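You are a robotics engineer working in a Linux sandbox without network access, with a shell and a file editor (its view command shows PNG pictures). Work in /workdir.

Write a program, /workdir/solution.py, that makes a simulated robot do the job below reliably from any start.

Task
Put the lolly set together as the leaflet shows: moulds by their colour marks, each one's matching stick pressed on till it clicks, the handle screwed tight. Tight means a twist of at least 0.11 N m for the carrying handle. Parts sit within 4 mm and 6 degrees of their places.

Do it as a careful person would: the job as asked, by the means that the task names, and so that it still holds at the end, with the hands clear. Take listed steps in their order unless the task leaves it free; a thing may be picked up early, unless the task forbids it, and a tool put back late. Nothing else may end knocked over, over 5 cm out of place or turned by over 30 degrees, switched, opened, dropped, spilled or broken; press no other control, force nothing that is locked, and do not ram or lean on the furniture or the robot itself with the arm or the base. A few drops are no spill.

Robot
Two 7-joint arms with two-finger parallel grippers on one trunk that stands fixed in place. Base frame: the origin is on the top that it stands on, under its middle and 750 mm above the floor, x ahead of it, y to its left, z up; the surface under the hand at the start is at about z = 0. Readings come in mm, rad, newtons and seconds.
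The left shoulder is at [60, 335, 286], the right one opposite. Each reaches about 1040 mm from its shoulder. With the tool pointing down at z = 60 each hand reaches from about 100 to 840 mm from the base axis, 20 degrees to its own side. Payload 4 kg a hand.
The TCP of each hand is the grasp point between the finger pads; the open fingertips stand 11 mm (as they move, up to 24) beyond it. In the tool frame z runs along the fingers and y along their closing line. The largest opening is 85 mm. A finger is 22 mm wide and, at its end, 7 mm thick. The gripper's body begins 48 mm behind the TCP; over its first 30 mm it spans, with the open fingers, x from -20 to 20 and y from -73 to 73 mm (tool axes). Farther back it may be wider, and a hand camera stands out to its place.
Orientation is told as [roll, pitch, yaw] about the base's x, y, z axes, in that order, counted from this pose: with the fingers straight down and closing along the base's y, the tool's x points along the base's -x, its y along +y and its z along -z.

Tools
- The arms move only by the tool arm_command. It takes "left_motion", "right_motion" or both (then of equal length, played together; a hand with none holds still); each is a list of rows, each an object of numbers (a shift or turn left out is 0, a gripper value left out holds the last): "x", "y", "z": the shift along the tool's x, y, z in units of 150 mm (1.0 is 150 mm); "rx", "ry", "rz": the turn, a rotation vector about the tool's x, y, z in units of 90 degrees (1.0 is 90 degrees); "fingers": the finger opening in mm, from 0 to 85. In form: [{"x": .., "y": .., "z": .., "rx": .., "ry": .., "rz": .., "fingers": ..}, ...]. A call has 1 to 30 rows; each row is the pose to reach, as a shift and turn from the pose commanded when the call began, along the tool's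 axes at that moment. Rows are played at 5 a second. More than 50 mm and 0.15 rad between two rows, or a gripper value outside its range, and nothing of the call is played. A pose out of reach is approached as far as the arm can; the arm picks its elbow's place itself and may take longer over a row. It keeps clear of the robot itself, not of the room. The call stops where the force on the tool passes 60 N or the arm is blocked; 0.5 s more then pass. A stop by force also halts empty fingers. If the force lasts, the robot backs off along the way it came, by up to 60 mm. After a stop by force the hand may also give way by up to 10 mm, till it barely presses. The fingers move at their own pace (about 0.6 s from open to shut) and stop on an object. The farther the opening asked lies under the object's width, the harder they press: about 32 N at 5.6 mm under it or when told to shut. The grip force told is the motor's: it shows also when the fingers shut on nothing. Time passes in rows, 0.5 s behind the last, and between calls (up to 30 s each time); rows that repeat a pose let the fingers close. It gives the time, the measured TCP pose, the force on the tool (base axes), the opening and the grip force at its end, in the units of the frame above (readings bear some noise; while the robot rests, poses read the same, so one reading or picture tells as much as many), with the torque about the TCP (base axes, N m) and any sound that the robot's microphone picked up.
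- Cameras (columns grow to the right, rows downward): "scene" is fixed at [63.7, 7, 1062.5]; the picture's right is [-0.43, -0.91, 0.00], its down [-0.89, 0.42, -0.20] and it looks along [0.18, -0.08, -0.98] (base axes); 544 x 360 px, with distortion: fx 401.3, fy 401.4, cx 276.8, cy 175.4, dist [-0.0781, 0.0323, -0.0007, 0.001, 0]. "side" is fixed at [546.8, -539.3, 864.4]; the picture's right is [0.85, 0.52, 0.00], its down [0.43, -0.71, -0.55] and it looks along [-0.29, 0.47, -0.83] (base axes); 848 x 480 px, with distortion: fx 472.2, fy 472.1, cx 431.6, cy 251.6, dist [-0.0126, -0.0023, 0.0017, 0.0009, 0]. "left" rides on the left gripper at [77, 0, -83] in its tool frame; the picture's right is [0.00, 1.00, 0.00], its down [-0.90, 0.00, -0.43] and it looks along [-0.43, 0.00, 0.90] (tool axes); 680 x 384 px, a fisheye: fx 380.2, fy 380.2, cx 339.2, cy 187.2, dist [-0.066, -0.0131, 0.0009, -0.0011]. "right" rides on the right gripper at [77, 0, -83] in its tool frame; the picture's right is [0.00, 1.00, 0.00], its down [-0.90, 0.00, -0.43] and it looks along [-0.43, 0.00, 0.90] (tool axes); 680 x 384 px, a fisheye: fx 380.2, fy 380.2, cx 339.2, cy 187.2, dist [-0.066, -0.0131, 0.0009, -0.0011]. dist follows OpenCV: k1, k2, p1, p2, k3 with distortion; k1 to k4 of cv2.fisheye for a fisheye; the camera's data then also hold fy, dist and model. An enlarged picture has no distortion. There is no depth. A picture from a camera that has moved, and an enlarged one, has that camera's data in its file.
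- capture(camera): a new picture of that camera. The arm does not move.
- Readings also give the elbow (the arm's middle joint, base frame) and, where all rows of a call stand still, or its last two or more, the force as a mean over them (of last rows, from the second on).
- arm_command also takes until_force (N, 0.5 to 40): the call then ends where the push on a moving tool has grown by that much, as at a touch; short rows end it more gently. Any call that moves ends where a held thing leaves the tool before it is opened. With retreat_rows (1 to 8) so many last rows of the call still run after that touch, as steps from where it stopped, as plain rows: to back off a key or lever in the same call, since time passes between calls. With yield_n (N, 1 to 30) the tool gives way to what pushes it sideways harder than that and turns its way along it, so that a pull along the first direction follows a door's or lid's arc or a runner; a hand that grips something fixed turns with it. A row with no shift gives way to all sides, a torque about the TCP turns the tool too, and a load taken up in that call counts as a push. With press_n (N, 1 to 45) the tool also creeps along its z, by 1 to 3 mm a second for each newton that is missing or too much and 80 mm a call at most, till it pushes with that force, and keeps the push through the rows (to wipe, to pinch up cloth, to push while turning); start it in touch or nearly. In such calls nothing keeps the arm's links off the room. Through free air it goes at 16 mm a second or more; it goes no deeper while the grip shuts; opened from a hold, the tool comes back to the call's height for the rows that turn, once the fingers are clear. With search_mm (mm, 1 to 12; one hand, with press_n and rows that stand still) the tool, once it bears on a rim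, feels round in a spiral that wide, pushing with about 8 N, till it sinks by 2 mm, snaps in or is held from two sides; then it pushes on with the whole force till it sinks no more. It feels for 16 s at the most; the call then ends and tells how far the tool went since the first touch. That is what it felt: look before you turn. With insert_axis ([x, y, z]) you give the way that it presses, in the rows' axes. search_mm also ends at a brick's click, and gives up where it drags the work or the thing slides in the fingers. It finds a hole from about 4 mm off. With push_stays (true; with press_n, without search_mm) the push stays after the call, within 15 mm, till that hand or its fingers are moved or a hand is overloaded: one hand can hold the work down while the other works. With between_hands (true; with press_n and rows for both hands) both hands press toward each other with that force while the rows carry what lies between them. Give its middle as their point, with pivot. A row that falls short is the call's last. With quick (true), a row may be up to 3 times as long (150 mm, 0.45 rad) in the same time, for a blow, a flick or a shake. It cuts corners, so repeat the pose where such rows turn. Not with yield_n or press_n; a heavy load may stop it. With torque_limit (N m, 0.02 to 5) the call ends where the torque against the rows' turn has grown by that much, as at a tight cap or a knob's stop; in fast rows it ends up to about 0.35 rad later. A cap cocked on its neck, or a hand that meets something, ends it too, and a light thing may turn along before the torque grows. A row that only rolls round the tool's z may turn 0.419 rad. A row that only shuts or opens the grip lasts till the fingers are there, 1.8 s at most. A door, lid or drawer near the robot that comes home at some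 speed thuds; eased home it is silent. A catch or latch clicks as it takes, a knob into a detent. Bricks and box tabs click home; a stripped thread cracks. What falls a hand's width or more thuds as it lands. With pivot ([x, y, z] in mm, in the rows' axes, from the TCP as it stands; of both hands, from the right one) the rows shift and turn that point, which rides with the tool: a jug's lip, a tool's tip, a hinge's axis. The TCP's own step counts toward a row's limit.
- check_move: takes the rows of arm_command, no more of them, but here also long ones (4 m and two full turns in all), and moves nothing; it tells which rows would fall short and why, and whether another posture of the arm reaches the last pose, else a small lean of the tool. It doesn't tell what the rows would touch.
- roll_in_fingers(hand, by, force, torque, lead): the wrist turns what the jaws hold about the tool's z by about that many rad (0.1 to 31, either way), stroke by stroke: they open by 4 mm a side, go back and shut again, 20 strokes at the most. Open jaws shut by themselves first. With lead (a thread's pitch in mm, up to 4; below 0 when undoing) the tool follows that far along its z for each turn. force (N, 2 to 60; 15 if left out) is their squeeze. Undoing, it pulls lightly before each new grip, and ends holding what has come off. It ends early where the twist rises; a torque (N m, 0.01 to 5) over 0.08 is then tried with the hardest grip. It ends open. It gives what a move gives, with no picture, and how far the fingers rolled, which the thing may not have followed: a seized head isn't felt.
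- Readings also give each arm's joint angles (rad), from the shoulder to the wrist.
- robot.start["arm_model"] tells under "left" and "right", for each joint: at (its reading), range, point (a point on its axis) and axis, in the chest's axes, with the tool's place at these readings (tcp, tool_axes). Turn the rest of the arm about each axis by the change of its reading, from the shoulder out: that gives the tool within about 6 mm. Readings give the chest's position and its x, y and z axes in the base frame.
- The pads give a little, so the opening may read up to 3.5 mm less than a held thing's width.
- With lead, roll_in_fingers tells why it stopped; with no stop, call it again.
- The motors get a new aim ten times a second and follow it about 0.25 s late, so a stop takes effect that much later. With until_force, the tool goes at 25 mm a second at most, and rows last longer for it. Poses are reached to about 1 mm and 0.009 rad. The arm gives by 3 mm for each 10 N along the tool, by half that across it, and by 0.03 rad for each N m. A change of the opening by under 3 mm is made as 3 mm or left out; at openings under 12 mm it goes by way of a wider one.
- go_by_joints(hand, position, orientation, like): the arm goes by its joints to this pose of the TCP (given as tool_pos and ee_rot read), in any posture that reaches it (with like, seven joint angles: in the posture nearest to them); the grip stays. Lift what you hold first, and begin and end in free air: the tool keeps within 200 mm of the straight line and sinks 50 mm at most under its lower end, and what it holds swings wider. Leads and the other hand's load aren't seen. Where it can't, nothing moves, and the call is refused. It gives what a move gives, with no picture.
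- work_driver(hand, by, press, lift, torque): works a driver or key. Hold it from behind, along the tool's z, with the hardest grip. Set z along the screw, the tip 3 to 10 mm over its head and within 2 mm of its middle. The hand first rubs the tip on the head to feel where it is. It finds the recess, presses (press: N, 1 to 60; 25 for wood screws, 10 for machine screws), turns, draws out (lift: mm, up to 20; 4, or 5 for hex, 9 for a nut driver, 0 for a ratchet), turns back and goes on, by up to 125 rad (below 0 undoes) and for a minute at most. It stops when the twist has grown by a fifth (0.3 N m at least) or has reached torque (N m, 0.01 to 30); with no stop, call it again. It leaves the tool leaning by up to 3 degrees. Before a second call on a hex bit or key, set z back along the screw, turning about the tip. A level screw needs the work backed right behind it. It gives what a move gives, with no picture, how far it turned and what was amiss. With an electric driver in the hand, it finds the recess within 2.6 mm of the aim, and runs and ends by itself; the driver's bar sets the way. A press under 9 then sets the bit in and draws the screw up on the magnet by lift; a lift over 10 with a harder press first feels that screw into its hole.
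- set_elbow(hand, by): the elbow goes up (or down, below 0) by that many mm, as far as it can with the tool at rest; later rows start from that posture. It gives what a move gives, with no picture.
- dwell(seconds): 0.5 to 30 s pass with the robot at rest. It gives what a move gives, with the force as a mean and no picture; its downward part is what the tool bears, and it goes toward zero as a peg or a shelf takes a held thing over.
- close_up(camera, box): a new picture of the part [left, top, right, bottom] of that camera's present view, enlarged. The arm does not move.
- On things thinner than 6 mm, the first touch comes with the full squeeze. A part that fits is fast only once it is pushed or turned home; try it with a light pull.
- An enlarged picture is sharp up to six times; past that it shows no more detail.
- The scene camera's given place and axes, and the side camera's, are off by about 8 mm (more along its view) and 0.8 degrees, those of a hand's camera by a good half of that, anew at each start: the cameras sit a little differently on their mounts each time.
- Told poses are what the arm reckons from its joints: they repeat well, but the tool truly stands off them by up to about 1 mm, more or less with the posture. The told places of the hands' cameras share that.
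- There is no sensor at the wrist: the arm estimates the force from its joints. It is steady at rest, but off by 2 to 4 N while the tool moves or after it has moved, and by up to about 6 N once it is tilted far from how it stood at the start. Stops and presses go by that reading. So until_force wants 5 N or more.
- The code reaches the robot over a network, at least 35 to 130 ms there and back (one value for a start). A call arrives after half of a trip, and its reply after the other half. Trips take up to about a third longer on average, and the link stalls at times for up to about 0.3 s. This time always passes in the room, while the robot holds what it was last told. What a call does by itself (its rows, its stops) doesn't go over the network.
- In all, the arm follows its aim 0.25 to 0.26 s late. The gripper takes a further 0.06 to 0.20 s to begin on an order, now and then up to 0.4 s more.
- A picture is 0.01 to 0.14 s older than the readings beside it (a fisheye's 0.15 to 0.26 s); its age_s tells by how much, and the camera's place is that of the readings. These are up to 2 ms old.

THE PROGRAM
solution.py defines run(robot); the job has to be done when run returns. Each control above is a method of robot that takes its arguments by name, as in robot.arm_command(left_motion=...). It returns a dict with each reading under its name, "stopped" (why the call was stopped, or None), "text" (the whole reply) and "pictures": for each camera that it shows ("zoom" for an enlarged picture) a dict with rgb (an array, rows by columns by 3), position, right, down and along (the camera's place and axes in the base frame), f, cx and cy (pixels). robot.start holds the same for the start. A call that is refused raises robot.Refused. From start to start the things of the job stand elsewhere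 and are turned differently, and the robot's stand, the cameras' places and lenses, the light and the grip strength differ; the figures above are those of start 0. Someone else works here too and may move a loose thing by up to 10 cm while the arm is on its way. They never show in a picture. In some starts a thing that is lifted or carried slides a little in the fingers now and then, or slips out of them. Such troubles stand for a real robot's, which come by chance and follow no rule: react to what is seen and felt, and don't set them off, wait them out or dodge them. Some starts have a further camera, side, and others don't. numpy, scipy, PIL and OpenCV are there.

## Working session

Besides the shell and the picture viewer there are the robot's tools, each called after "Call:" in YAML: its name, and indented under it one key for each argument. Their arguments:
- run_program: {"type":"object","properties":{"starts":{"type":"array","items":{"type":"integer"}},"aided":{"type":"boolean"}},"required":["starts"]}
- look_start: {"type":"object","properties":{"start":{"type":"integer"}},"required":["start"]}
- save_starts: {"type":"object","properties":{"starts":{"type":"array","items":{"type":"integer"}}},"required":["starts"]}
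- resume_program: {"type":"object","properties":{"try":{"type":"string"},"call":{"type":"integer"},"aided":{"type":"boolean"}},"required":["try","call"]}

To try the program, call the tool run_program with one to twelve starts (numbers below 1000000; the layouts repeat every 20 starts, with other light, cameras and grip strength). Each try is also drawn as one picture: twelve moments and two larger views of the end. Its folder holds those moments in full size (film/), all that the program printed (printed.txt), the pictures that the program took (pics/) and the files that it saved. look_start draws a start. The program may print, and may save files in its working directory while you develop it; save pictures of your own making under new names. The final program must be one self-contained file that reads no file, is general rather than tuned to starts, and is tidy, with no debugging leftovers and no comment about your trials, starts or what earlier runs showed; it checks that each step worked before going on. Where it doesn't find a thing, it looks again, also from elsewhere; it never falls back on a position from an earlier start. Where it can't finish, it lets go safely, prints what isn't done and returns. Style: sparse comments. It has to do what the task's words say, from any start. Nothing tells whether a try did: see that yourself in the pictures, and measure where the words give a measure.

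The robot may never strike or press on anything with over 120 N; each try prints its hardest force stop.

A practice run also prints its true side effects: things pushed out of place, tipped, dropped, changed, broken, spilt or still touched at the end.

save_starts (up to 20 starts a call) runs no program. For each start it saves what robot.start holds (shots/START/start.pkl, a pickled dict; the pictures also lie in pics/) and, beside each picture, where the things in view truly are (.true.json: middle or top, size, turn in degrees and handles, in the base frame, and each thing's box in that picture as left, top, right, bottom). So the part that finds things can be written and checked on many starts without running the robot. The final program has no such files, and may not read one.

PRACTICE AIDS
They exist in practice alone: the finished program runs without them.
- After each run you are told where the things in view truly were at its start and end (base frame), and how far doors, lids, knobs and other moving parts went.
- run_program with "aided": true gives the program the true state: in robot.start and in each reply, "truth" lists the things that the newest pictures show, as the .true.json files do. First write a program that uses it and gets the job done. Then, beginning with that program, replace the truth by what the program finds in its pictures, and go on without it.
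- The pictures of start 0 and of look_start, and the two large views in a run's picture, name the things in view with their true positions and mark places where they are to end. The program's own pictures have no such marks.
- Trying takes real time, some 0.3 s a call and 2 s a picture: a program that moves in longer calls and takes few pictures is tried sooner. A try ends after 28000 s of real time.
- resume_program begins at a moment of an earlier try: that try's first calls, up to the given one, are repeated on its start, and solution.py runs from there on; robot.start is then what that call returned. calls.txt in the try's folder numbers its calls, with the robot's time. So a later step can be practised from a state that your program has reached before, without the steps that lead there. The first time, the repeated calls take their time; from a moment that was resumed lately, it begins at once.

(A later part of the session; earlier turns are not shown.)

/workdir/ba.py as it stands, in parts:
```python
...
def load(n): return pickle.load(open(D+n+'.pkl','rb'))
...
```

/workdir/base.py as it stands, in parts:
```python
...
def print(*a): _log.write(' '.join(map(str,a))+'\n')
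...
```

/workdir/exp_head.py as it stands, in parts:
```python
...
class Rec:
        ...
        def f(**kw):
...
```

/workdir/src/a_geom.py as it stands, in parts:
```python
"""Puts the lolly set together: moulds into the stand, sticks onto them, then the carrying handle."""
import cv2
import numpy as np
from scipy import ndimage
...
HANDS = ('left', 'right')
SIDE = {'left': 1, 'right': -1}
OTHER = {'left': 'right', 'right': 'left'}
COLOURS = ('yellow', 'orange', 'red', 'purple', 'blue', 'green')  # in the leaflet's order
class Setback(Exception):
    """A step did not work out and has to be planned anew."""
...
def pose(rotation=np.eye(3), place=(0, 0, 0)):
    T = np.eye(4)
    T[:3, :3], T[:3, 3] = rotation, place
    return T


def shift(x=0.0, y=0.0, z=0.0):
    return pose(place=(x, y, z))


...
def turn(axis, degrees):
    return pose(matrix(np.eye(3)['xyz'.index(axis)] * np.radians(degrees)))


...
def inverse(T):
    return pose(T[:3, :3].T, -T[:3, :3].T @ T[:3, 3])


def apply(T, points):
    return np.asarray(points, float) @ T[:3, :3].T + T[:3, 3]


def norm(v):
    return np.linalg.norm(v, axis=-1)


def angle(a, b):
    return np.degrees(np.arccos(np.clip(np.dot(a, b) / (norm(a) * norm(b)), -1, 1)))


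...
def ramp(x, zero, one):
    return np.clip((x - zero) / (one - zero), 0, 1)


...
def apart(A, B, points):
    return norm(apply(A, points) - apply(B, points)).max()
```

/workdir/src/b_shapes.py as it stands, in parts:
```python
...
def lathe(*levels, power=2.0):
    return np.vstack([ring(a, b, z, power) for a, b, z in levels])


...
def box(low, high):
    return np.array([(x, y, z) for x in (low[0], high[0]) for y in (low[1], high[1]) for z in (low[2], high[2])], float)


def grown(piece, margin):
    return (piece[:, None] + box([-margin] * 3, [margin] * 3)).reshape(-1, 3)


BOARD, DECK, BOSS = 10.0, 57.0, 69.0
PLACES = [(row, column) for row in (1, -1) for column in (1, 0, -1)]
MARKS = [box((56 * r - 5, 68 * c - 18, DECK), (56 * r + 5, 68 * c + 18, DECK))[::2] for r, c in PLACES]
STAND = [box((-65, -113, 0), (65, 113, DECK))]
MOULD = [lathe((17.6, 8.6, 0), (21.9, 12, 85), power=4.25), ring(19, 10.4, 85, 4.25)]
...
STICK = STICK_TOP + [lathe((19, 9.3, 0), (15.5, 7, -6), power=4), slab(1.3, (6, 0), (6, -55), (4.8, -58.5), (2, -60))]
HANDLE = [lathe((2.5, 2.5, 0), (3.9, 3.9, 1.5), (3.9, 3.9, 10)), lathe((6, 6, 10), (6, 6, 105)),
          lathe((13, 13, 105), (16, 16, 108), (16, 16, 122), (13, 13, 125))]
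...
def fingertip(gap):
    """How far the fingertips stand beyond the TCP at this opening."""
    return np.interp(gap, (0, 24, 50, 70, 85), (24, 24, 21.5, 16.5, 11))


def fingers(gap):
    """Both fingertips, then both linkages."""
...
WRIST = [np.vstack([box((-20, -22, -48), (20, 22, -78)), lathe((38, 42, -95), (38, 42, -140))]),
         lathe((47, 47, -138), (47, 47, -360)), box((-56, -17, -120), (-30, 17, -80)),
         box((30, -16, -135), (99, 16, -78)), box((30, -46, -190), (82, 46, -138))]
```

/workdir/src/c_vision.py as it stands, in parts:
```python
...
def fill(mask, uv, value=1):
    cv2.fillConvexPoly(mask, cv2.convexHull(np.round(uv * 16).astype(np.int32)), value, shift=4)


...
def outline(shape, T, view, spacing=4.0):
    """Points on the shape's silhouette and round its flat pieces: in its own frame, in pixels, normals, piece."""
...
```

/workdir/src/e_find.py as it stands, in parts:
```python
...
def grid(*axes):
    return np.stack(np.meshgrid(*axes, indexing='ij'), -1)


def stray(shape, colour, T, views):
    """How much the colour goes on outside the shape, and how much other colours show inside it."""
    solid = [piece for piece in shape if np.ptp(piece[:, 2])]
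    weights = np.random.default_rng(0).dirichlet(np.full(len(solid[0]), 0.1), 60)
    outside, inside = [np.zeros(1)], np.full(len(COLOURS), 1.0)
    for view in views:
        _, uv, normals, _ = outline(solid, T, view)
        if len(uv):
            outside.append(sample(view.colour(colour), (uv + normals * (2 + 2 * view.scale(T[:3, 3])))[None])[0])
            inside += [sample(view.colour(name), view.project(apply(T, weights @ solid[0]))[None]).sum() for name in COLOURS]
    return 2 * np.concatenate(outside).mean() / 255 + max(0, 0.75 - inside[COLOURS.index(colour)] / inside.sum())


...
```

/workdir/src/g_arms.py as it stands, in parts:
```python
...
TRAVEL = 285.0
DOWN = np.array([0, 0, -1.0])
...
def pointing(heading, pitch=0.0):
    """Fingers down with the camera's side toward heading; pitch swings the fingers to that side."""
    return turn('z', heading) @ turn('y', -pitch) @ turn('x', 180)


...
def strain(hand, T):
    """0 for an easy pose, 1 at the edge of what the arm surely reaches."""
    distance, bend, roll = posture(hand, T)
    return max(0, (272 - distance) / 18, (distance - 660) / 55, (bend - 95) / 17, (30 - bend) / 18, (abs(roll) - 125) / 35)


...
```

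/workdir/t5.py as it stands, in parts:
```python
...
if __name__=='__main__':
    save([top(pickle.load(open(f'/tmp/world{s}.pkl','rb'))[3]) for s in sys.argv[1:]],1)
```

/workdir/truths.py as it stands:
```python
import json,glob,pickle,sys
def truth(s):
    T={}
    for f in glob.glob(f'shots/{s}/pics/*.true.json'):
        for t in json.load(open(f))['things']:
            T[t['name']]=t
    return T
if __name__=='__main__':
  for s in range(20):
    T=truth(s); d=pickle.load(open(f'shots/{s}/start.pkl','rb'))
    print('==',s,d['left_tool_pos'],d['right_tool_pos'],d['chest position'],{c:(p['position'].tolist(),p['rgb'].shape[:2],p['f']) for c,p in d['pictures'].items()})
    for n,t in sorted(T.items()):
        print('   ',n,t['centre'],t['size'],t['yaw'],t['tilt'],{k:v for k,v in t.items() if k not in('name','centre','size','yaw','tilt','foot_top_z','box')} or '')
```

```bash
cd /workdir; git init -q . 2>/dev/null; printf 'runs\nshots\npics\nstart0\n*.pkl\n__pycache__\n' > .gitignore
mv src/g_arms.py src/f_arms.py
cat > src/g_plan.py <<'E'
# ---------------------------------------------------------------- choosing grips

Grip = namedtuple('Grip', 'pose width cost final')  # pose: of the tool, in the part's frame; final: fit for putting it in


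def grip_pose(along, heading, pitch, depth, width):
    """The fingertips reach depth beyond the point of the part's axis that lies at along."""
    return shift(z=along) @ pointing(heading, pitch) @ shift(z=depth - fingertip(width))


def grips_for(kind):
    grips = []
    for heading, pitch in product((0, 90, 180, 270), range(-150, 151, 10)):
        broad, aside, choices = heading % 180 == 0, abs(pitch) >= 40, []
        if kind == 'mould':
            for along, depth in product((76, 62, 48, 34, 20, 10) if aside else (76,), (9, 5, 1)):
                width = np.interp(along, (0, 85), (17.2, 24) if broad else (35.2, 43.8))
                final = along == 76 and abs(pitch) <= 50
                cost = 0.12 * (9 - depth) + (0.8 * (not broad) if final else 0.02 * abs(along - 36) + 2 * (along > 50))
                choices.append((along, depth, width, cost, final))
        elif kind == 'stick':
            lowest = 7 + 11 * abs(np.sin(np.radians(pitch))) + 12 * np.cos(np.radians(pitch))
            if broad and abs(pitch) <= 50:
                choices.append((lowest, 12, 7, 0, True))
            if aside:
                choices += [(32, depth, 7 if broad else 22, 3.5 - 0.15 * depth, False) for depth in (7, 3)]
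            if abs(pitch) >= 70 and not broad:
                choices += [(along, depth, 12, 1.2 - 0.15 * depth, False) for along in (-24, -34) for depth in (8, 5, 3)]
        else:
            if pitch == 0:
                choices.append((115, 9, 32, 0, True))
            if aside:
                choices += [(along, depth, 12, 0.15 * (9 - depth) + 0.03 * abs(along - 76), False)
                            for along in (84, 76, 66, 56, 46) for depth in (9, 6, 3)]
        grips += [Grip(grip_pose(along, heading, pitch, depth, width), width, cost, final)
                  for along, depth, width, cost, final in choices]
    return grips


def skin(piece, spacing):
    """Points spread over a convex piece's surface."""
    points = [piece]
    for a, b, c in piece[ConvexHull(piece).simplices]:
        steps = np.linspace(0, 1, int(max(norm(b - a), norm(c - a), norm(c - b)) / spacing * 1.5) + 2)
        uv = grid(steps, steps).reshape(-1, 2)
        points.append(a + uv[uv.sum(1) <= 1.001] @ (b - a, c - a))
    points = np.vstack(points)
    return points[np.unique(np.round(points / spacing), axis=0, return_index=True)[1]]


def distance(shape, points):
    """About how far the points lie outside the shape."""
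    faces = [ConvexHull(piece).equations for piece in shape if np.ptp(piece[:, 2])]
    return np.min([(points @ f[:, :3].T + f[:, 3]).max(-1) for f in faces], axis=0)


@cache
def gripper_skin(gap):
    """Points on the fingertips, on the linkages, and on the rest of the hand."""
    pieces = fingers(gap)
    return [np.vstack([skin(piece, spacing) for piece in group]) for group, spacing in ((pieces[:2], 4), (pieces[2:], 8), (WRIST, 16))]


class Relief:
    """The heights of all that is on the table, widened by several margins."""
    CELL, CORNER = 1.5, np.array([-150, -900])
    MARGINS, WEIGHTS = (1.5, 4, 8, 14, 22, 32), (30, 4, 1.2, 0.4)

    def __init__(self, points, pieces):
        heights = np.zeros((1200, 700), np.float32)
        for piece in sorted(pieces, key=lambda piece: piece[:, 2].max()):
            fill(heights, (piece[:, :2] - self.CORNER) / self.CELL, piece[:, 2].max())
        np.maximum.at(heights, self.cells(points), points[:, 2])
        disks = [cv2.getStructuringElement(cv2.MORPH_ELLIPSE, (2 * round(m / self.CELL) + 1,) * 2) for m in self.MARGINS]
        self.heights, self.widened = heights, [cv2.dilate(heights, disk) for disk in disks]

    def cells(self, points):
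        index = np.clip(np.round((points[:, :2] - self.CORNER) / self.CELL).astype(int), 0, (699, 1199))
        return index[:, 1], index[:, 0]

    def crowding(self, T, gap):
        """0 where the hand has room to spare, over 10 where it would touch something."""
        cost = 0.0
        for first, points in enumerate(gripper_skin(round(gap))):
            points = apply(T, points)
            cells = self.cells(points)
            depths = [(heights[cells] - points[:, 2]).max() + self.MARGINS[first] for heights in self.widened[first:first + 4]]
            cost = max(cost, ramp(np.array(depths), 0, 4) @ self.WEIGHTS)
        return cost


def effort(hand, T):
    """What it costs this hand to come down into the pose."""
    worst = max(strain(hand, shift(z=rise) @ T) for rise in (0, max(0, TRAVEL - T[2, 3])))
    lean = angle(T[:3, 2], DOWN)
    across = -SIDE[hand] * T[1, 3]
    return 1.5 * worst + 50 * (worst > 1) + (lean / 32) ** 2 + 0.3 * ramp(across, -100, 100) + 4 * ramp(across, 170, 300)


def way_out(T):
    """The most upward direction in which the open fingers slide off what they hold."""
    way = -DOWN - T[2, 1] * T[:3, 1]
    return way / norm(way)


def placing(hand, grip, width, seats, relief):
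    """The cheapest of the seats for a part held in this grip, with its cost."""
    costs = [effort(hand, seat @ grip) + relief.crowding(seat @ grip, width + 6) / 3 for seat in seats]
    return min(costs), seats[int(np.argmin(costs))]


def choose_grip(part, T, seats, relief):
    """Cost, hand, grip and finger opening of the best way to pick the part up from pose T."""
    options = []
    for grip in part.grips:
        tool = T @ grip.pose
        slope = abs(90 - angle(tool[:3, 1], DOWN))
        if angle(tool[:3, 2], DOWN) < 62 and slope < 50:
            options += [(grip.cost + effort(hand, tool) + (slope / 30) ** 2, hand, grip) for hand in HANDS]
    best = np.inf, None, None, None
    for cost, hand, grip in sorted(options, key=lambda option: option[0]):
        if cost >= min(best[0], 40):
            break
        cost += 1.5 * sum(hand == other and apart(grip.pose, tried, np.eye(3) * 40) < 12 for other, tried in part.failed)
        cost += min(placing(hand, grip.pose, grip.width, seats, relief)[0], 7) if grip.final else 4
        for spare, dearer in ((26, 0), (14, 0.4), (7, 1.5)):
            total = cost + dearer + relief.crowding(T @ grip.pose, grip.width + spare)
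            if total < best[0]:
                best = total, hand, grip, grip.width + spare
    return best


def choose_handover(giver, part, seats, relief):
    """The giver's pose and the other hand's grip for passing the part over."""
    taker, given = OTHER[giver], inverse(part.held)
    body = np.vstack(gripper_skin(round(part.width + 14)))
    best = 30, None, None
    for grip in part.grips:
        a, b = given[:3, 2], grip.pose[:3, 2]
        if not 55 < angle(a, b) < 150 or grip.cost + 6 * (not grip.final) >= best[0]:
            continue
        room = distance(fingers(grip.width + 20) + WRIST, apply(inverse(grip.pose) @ given, body)).min()
        if room < 3:
            continue
        cost = grip.cost + 3 * ramp(room, 12, 3)
        cost += min(placing(taker, grip.pose, grip.width, seats, relief)[0], 9) if grip.final else 6
        down, across = (a + b) / norm(a + b), (b - a) / norm(b - a) * SIDE[giver]
        level = pose(np.array([np.cross(down, across), across, -down])) @ shift(*-apply(given, (0, 0, 15)))
        for x, yaw, forward, sideways in product((330, 380), (0, -30, 30), (0, -25, 25), (0, -20, 20)):
            T = shift(x, 0, TRAVEL - 10) @ turn('z', yaw) @ turn('y', forward) @ turn('x', sideways) @ level
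            worst = max(strain(giver, T @ given), strain(taker, T @ grip.pose), strain(taker, T @ grip.pose @ shift(z=-60)),
                        strain(giver, T @ given @ shift(z=-60)))
            total = cost + 2 * worst + 50 * (worst > 1) + (abs(yaw) + abs(forward) + abs(sideways) + x - 330) / 200
            if total < best[0]:
                best = total, T @ given, grip
    if best[1] is None:
        raise Setback(f'the {part.name} cannot be passed from hand to hand')
    return best[1:]


class Part:
    def __init__(self, kind, colour=None):
        self.kind, self.colour, self.name = kind, colour, f'{colour} {kind}' if colour else kind
        self.shape = {'mould': MOULD, 'stick': STICK, 'handle': HANDLE}[kind]
        self.looks = {'mould': (colour, 'dark'), 'stick': colour, 'handle': 'plain'}[kind]
        self.points, self.grips = np.vstack(self.shape), grips_for(kind)
        self.pose = None                          # in the base frame, while it is not in a hand
        self.hand = self.held = self.width = None  # while it is: which one, its pose in the tool frame, the opening
        self.failed, self.done = [], False

    def pieces(self):
        return [] if self.pose is None else [apply(self.pose, piece) for piece in self.shape]

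    def facing(self, T, direction):
        """A round part's pose, spun about its axis so that its x points as near to direction as it can."""
        x, y, _ = np.asarray(direction) @ T[:3, :3]
        return T @ turn('z', np.degrees(np.arctan2(y, x))) if self.kind == 'handle' else T


E
python - <<'E'
p='/workdir/src/a_geom.py'; s=open(p).read()
s=s.replace("import cv2\n","from collections import namedtuple\nfrom copy import copy\nfrom functools import cache\nfrom itertools import product\n\nimport cv2\n",1)
open(p,'w').write(s)
p='/workdir/src/g_plan.py'; s=open(p).read()
s=s.replace("def grips_for","@cache\ndef grips_for")
open(p,'w').write(s)
p='/workdir/src/b_shapes.py'; s=open(p).read()
s=s.replace("STAND = [box((-65, -113, 0), (65, 113, DECK))]","STAND = [box((-65, -113, 0), (65, 113, DECK)), lathe((14, 14, DECK), (14, 14, BOSS))]\nRACK = box((-40, -17, -75), (40, 17, 0))  # what a stick hangs in, in the stick's frame")
open(p,'w').write(s)
E
cat > t6.py <<'E'
from dev import *
for s in map(int,sys.argv[1:]):
    S,c,P,C=pickle.load(open(f'/tmp/world{s}.pkl','rb')); S=S['left']
    parts=[Part(k,col) for k in('mould','stick') for col in COLOURS]+[Part('handle')]
    for p in parts:
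        p.pose=p.facing(P[p.kind,p.colour],(0,0,1)); p.pose=shift(z=max(0,-apply(p.pose,p.points)[:,2].min()))@p.pose
    racks=[apply(p.pose,RACK) for p in parts if p.kind=='stick']; st=[apply(S,q) for q in STAND]
    board=C[C[:,2]==BOARD]; C=C[C[:,2]>16]; C=C[distance(racks+st+[q for p in parts for q in p.pieces()],C)>7]-(0,0,2); C=np.vstack([C,board])
    out=[]; t=time.time()
    for p in parts:
        if p.kind=='handle': seats=[S@shift(z=60)@turn('z',a) for a in range(0,360,30)]
        else:
            r,k=PLACES[c.index(p.colour)]; seats=[S@shift(32*r,68*k,8 if p.kind=='mould' else 93)@turn('z',a) for a in(90,-90)]
        R=Relief(C,racks+st+[q for o in parts if o is not p for q in o.pieces()])
        cost,h,g,op=choose_grip(p,p.pose,seats,R)
        T=p.pose@g.pose; o='%s%s %.1f %s'%((p.colour or '')[:1],p.kind[0],cost,h[0])
        if cost>1: o+=' w%.0f+%.0f lean%.0f z%.0f cr%.1f'%(g.width,op-g.width,angle(T[:3,2],DOWN),apply(g.pose,(0,0,15))[2],R.crowding(T,op))
        if not g.final:
            p.held=inverse(g.pose); p.width=g.width; X,g2=choose_handover(h,p,seats,R); o+=' HO(w%.0f p%.0f f%d)'%(g2.width,angle(g2.pose[:3,2],DOWN),g2.final)
        out.append(o); p.pose=seats[0]
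    print(s,' | '.join(out),'t%.0f'%(time.time()-t))
E
python t6.py 0 1 6 8 9 11 13 14 15 18
```

```text
Traceback (most recent call last):
  File "/workdir/t6.py", line 8, in <module>
    board=C[C[:,2]==BOARD]; C=C[C[:,2]>16]; C=C[distance(racks+st+[q for p in parts for q in p.pieces()],C)>7]-(0,0,2); C=np.vstack([C,board])
                                                ~~~~~~~~^^^^^^^^^^^^^^^^^^^^^^^^^^^^^^^^^^^^^^^^^^^^^^^^^^^
  File "/workdir/src/g_plan.py", line 54, in distance
    faces = [ConvexHull(piece).equations for piece in shape if np.ptp(piece[:, 2])]
             ~~~~~~~~~~^^^^^^^
  File "scipy/spatial/_qhull.pyx", line 2492, in scipy.spatial._qhull.ConvexHull.__init__
  File "scipy/spatial/_qhull.pyx", line 356, in scipy.spatial._qhull._Qhull.__init__
scipy.spatial._qhull.QhullError: QH6154 Qhull precision error: Initial simplex is flat (facet 1 is coplanar with the interior point)

While executing:  | qhull i Qt
Options selected for Qhull 2020.2.r 2020/08/31:
  run-id 1095995530  incidence  Qtriangulate  _pre-merge  _zero-centrum
  _max-width 39  Error-roundoff 5.6e-13  _one-merge 3.9e-12  _near-inside 2e-11
  Visible-distance 1.1e-12  U-max-coplanar 1.1e-12  Width-outside 2.3e-12
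  _wide-facet 6.8e-12  _maxoutside 4.5e-12

The input to qhull appears to be less than 3 dimensional, or a
computation has overflowed.

Qhull could not construct a clearly convex simplex from points:
- p4(v4): 4e+02 2.9e+02    94
- p18(v3): 3.8e+02 2.6e+02    94
- p26(v2): 4.1e+02 2.8e+02    94
- p12(v1): 3.7e+02 2.8e+02    94

The center point is coplanar with a facet, or a vertex is coplanar
with a neighboring facet.  The maximum round off error for
computing distances is 5.6e-13.  The center point, facets and distances
to the center point are as follows:

center point    386.6    277.3     93.8

facet p18 p26 p12 distance= -1.4e-14
facet p4 p26 p12 distance=    0
facet p4 p18 p12 distance= -1.4e-14
facet p4 p18 p26 distance=    0

These points either have a maximum or minimum x-coordinate, or
they maximize the determinant for k coordinates.  Trial points
are first selected from points that maximize a coordinate.

The min and max coordinates for each dimension are:
  0:     367.2     406.1  difference= 38.86
  1:       264     290.7  difference= 26.65
  2:      93.8      93.8  difference= 0.0003613

If the input should be full dimensional, you have several options that
may determine an initial simplex:
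  - use 'QJ'  to joggle the input and make it full dimensional
  - use 'QbB' to scale the points to the unit cube
  - use 'QR0' to randomly rotate the input for different maximum points
  - use 'Qs'  to search all points for the initial simplex
  - use 'En'  to specify a maximum roundoff error less than 5.6e-13.
  - trace execution with 'T3' to see the determinant for each point.

If the input is lower dimensional:
  - use 'QJ' to joggle the input and make it full dimensional
  - use 'Qbk:0Bk:0' to delete coordinate k from the input.  You should
    pick the coordinate with the least range.  The hull will have the
    correct topology.
  - determine the flat containing the points, rotate the points
    into a coordinate plane, and delete the other coordinates.
  - add one or more points to make the input full dimensional.
```

```bash
cd /workdir; python - <<'E'
p='/workdir/src/g_plan.py'; s=open(p).read()
s=s.replace("for piece in shape if np.ptp(piece[:, 2])]","for piece in shape]").replace("[apply(self.pose, piece) for piece in self.shape]","[apply(self.pose, piece) for piece in solid(self.shape)]")
open(p,'w').write(s)
p='/workdir/src/b_shapes.py'; s=open(p).read()
s=s.replace("def grown(","def solid(shape):\n    return [piece for piece in shape if np.ptp(piece[:, 2])]\n\n\ndef grown(")
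open(p,'w').write(s)
p='/workdir/src/e_find.py'; s=open(p).read()
s=s.replace("    solid = [piece for piece in shape if np.ptp(piece[:, 2])]\n","").replace("solid[0]","shape[0]").replace("outline(solid, T","outline(solid(shape), T")
open(p,'w').write(s)
E
python t6.py 0 1 6 8 9 11 13 14 15 18 2>&1 | tail -12
```

```text
0 ym 0.7 l | om 0.1 r | rm 0.8 r | pm 0.9 l | bm 3.4 r w43+26 lean4 z78 cr0.0 | gm 0.5 l | ys 1.8 r w7+26 lean30 z20 cr0.0 | os 1.2 l w7+26 lean20 z19 cr0.0 | rs 0.3 l | ps 2.0 r w7+26 lean30 z20 cr0.0 | bs 3.4 l w7+26 lean40 z21 cr0.0 | gs 0.5 r | h 4.5 r w12+26 lean11 z76 cr0.4 HO(w32 p0 f1) t4
1 ym 0.5 l | om 5.1 r w39+26 lean16 z34 cr0.0 HO(w23 p0 f1) | rm 1.2 r w23+26 lean20 z76 cr0.0 | pm 1.3 l w23+26 lean10 z76 cr0.4 | bm 3.7 r w43+26 lean3 z78 cr0.0 | gm 0.1 l | ys 3.9 r w7+26 lean40 z21 cr0.3 | os 2.7 l w7+26 lean30 z20 cr0.0 | rs 2.5 l w7+26 lean20 z19 cr1.6 | ps 3.7 r w7+26 lean40 z21 cr0.0 | bs 7.7 l w7+26 lean40 z21 cr1.8 | gs 1.0 r w7+26 lean20 z19 cr0.0 | h 4.8 r w12+26 lean10 z77 cr0.2 HO(w32 p0 f1) t4
6 ym 0.7 l | om 4.2 r w39+26 lean8 z34 cr0.0 HO(w43 p0 f1) | rm 0.3 r | pm 1.0 l w23+26 lean0 z76 cr0.0 | bm 0.6 r | gm 0.9 l | ys 0.8 r | os 0.8 l | rs 0.3 l | ps 4.5 r w7+26 lean40 z21 cr0.0 | bs 4.4 l w7+26 lean40 z21 cr0.0 | gs 0.2 r | h 4.1 r w12+26 lean7 z76 cr0.0 HO(w32 p0 f1) t4
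8 ym 14.0 r w40+26 lean25 z47 cr1.9 HO(w23 p0 f1) | om 4.9 r w39+26 lean14 z34 cr0.0 HO(w23 p0 f1) | rm 0.6 r | pm 0.8 l | bm 0.2 r | gm 0.2 l | ys 0.8 r | os 0.7 l | rs 0.3 l | ps 3.5 r w7+26 lean40 z21 cr0.0 | bs 3.9 r w7+26 lean10 z18 cr0.0 | gs 0.3 r | h 6.4 r w12+26 lean16 z45 cr0.4 HO(w32 p0 f1) t5
9 ym 0.9 l | om 0.1 r | rm 0.9 r | pm 0.9 l | bm 1.3 r w43+26 lean10 z74 cr0.0 | gm 0.1 l | ys 3.7 r w7+26 lean40 z21 cr0.4 | os 5.6 l w7+26 lean30 z20 cr1.6 | rs 0.8 l | ps 2.4 r w7+26 lean20 z19 cr1.6 | bs 4.5 l w7+26 lean30 z20 cr1.6 | gs 1.8 r w7+26 lean20 z19 cr0.0 | h 10.1 r w12+26 lean16 z83 cr4.5 HO(w32 p0 f1) t3
11 ym 5.0 l w37+26 lean12 z20 cr0.4 HO(w23 p0 f1) | om 0.0 r | rm 0.3 r | pm 1.3 l w43+26 lean10 z74 cr0.0 | bm 8.6 r w18+26 lean13 z9 cr1.6 HO(w23 p0 f1) | gm 0.1 l | ys 1.8 r w7+26 lean30 z20 cr0.0 | os 2.5 l w7+26 lean20 z19 cr1.2 | rs 0.4 l | ps 1.9 r w7+26 lean30 z20 cr0.0 | bs 3.4 l w7+26 lean40 z21 cr0.0 | gs 0.9 r | h 4.6 r w12+26 lean0 z66 cr0.0 HO(w32 p0 f1) t5
13 ym 1.7 l w43+26 lean10 z74 cr0.4 | om 0.1 r | rm 0.4 r | pm 0.9 l | bm 0.2 r | gm 4.5 l w39+26 lean10 z34 cr0.0 HO(w23 p0 f1) | ys 2.8 r w7+26 lean30 z20 cr0.0 | os 3.7 l w7+26 lean40 z21 cr0.4 | rs 0.9 l | ps 7.4 r w7+26 lean30 z20 cr5.6 | bs 1.2 l w7+26 lean20 z19 cr0.0 | gs 1.1 r w7+26 lean20 z19 cr0.0 | h 4.0 r w12+26 lean4 z76 cr0.0 HO(w32 p0 f1) t4
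14 ym 0.2 l | om 0.4 r | rm 0.9 r | pm 0.8 l | bm 0.4 r | gm 0.2 l | ys 3.3 r w7+26 lean30 z20 cr0.0 | os 7.6 l w7+26 lean30 z20 cr4.8 | rs 2.4 l w7+26 lean20 z19 cr1.5 | ps 0.8 r | bs 1.5 l w7+26 lean20 z19 cr0.0 | gs 2.4 r w7+26 lean20 z19 cr0.0 | h 7.1 r w12+26 lean4 z57 cr1.6 HO(w32 p0 f1) t3
15 ym 0.3 l | om 4.1 r w39+26 lean7 z34 cr0.0 HO(w43 p0 f1) | rm 0.8 r | pm 0.8 l | bm 0.2 r | gm 39.9 l w39+26 lean18 z34 cr35.6 HO(w43 p10 f1) | ys 3.5 r w7+26 lean30 z20 cr0.0 | os 2.1 l w7+26 lean30 z20 cr0.0 | rs 1.8 l w7+26 lean30 z20 cr0.0 | ps 0.8 r | bs 0.9 l | gs 2.5 r w7+26 lean20 z19 cr0.0 | h 12.0 r w12+26 lean10 z46 cr5.6 HO(w32 p0 f1) t6
18 ym 14.5 l w39+7 lean39 z38 cr4.8 HO(w43 p30 f1) | om 0.1 r | rm 0.4 r | pm 0.9 l | bm 0.3 r | gm 0.3 l | ys 1.8 r w7+26 lean30 z20 cr0.0 | os 1.2 l w7+26 lean20 z19 cr0.0 | rs 0.3 l | ps 1.8 r w7+26 lean30 z20 cr0.0 | bs 3.5 l w7+26 lean40 z21 cr0.0 | gs 0.9 r | h 6.8 r w12+26 lean8 z46 cr0.4 HO(w32 p0 f1) t4
```

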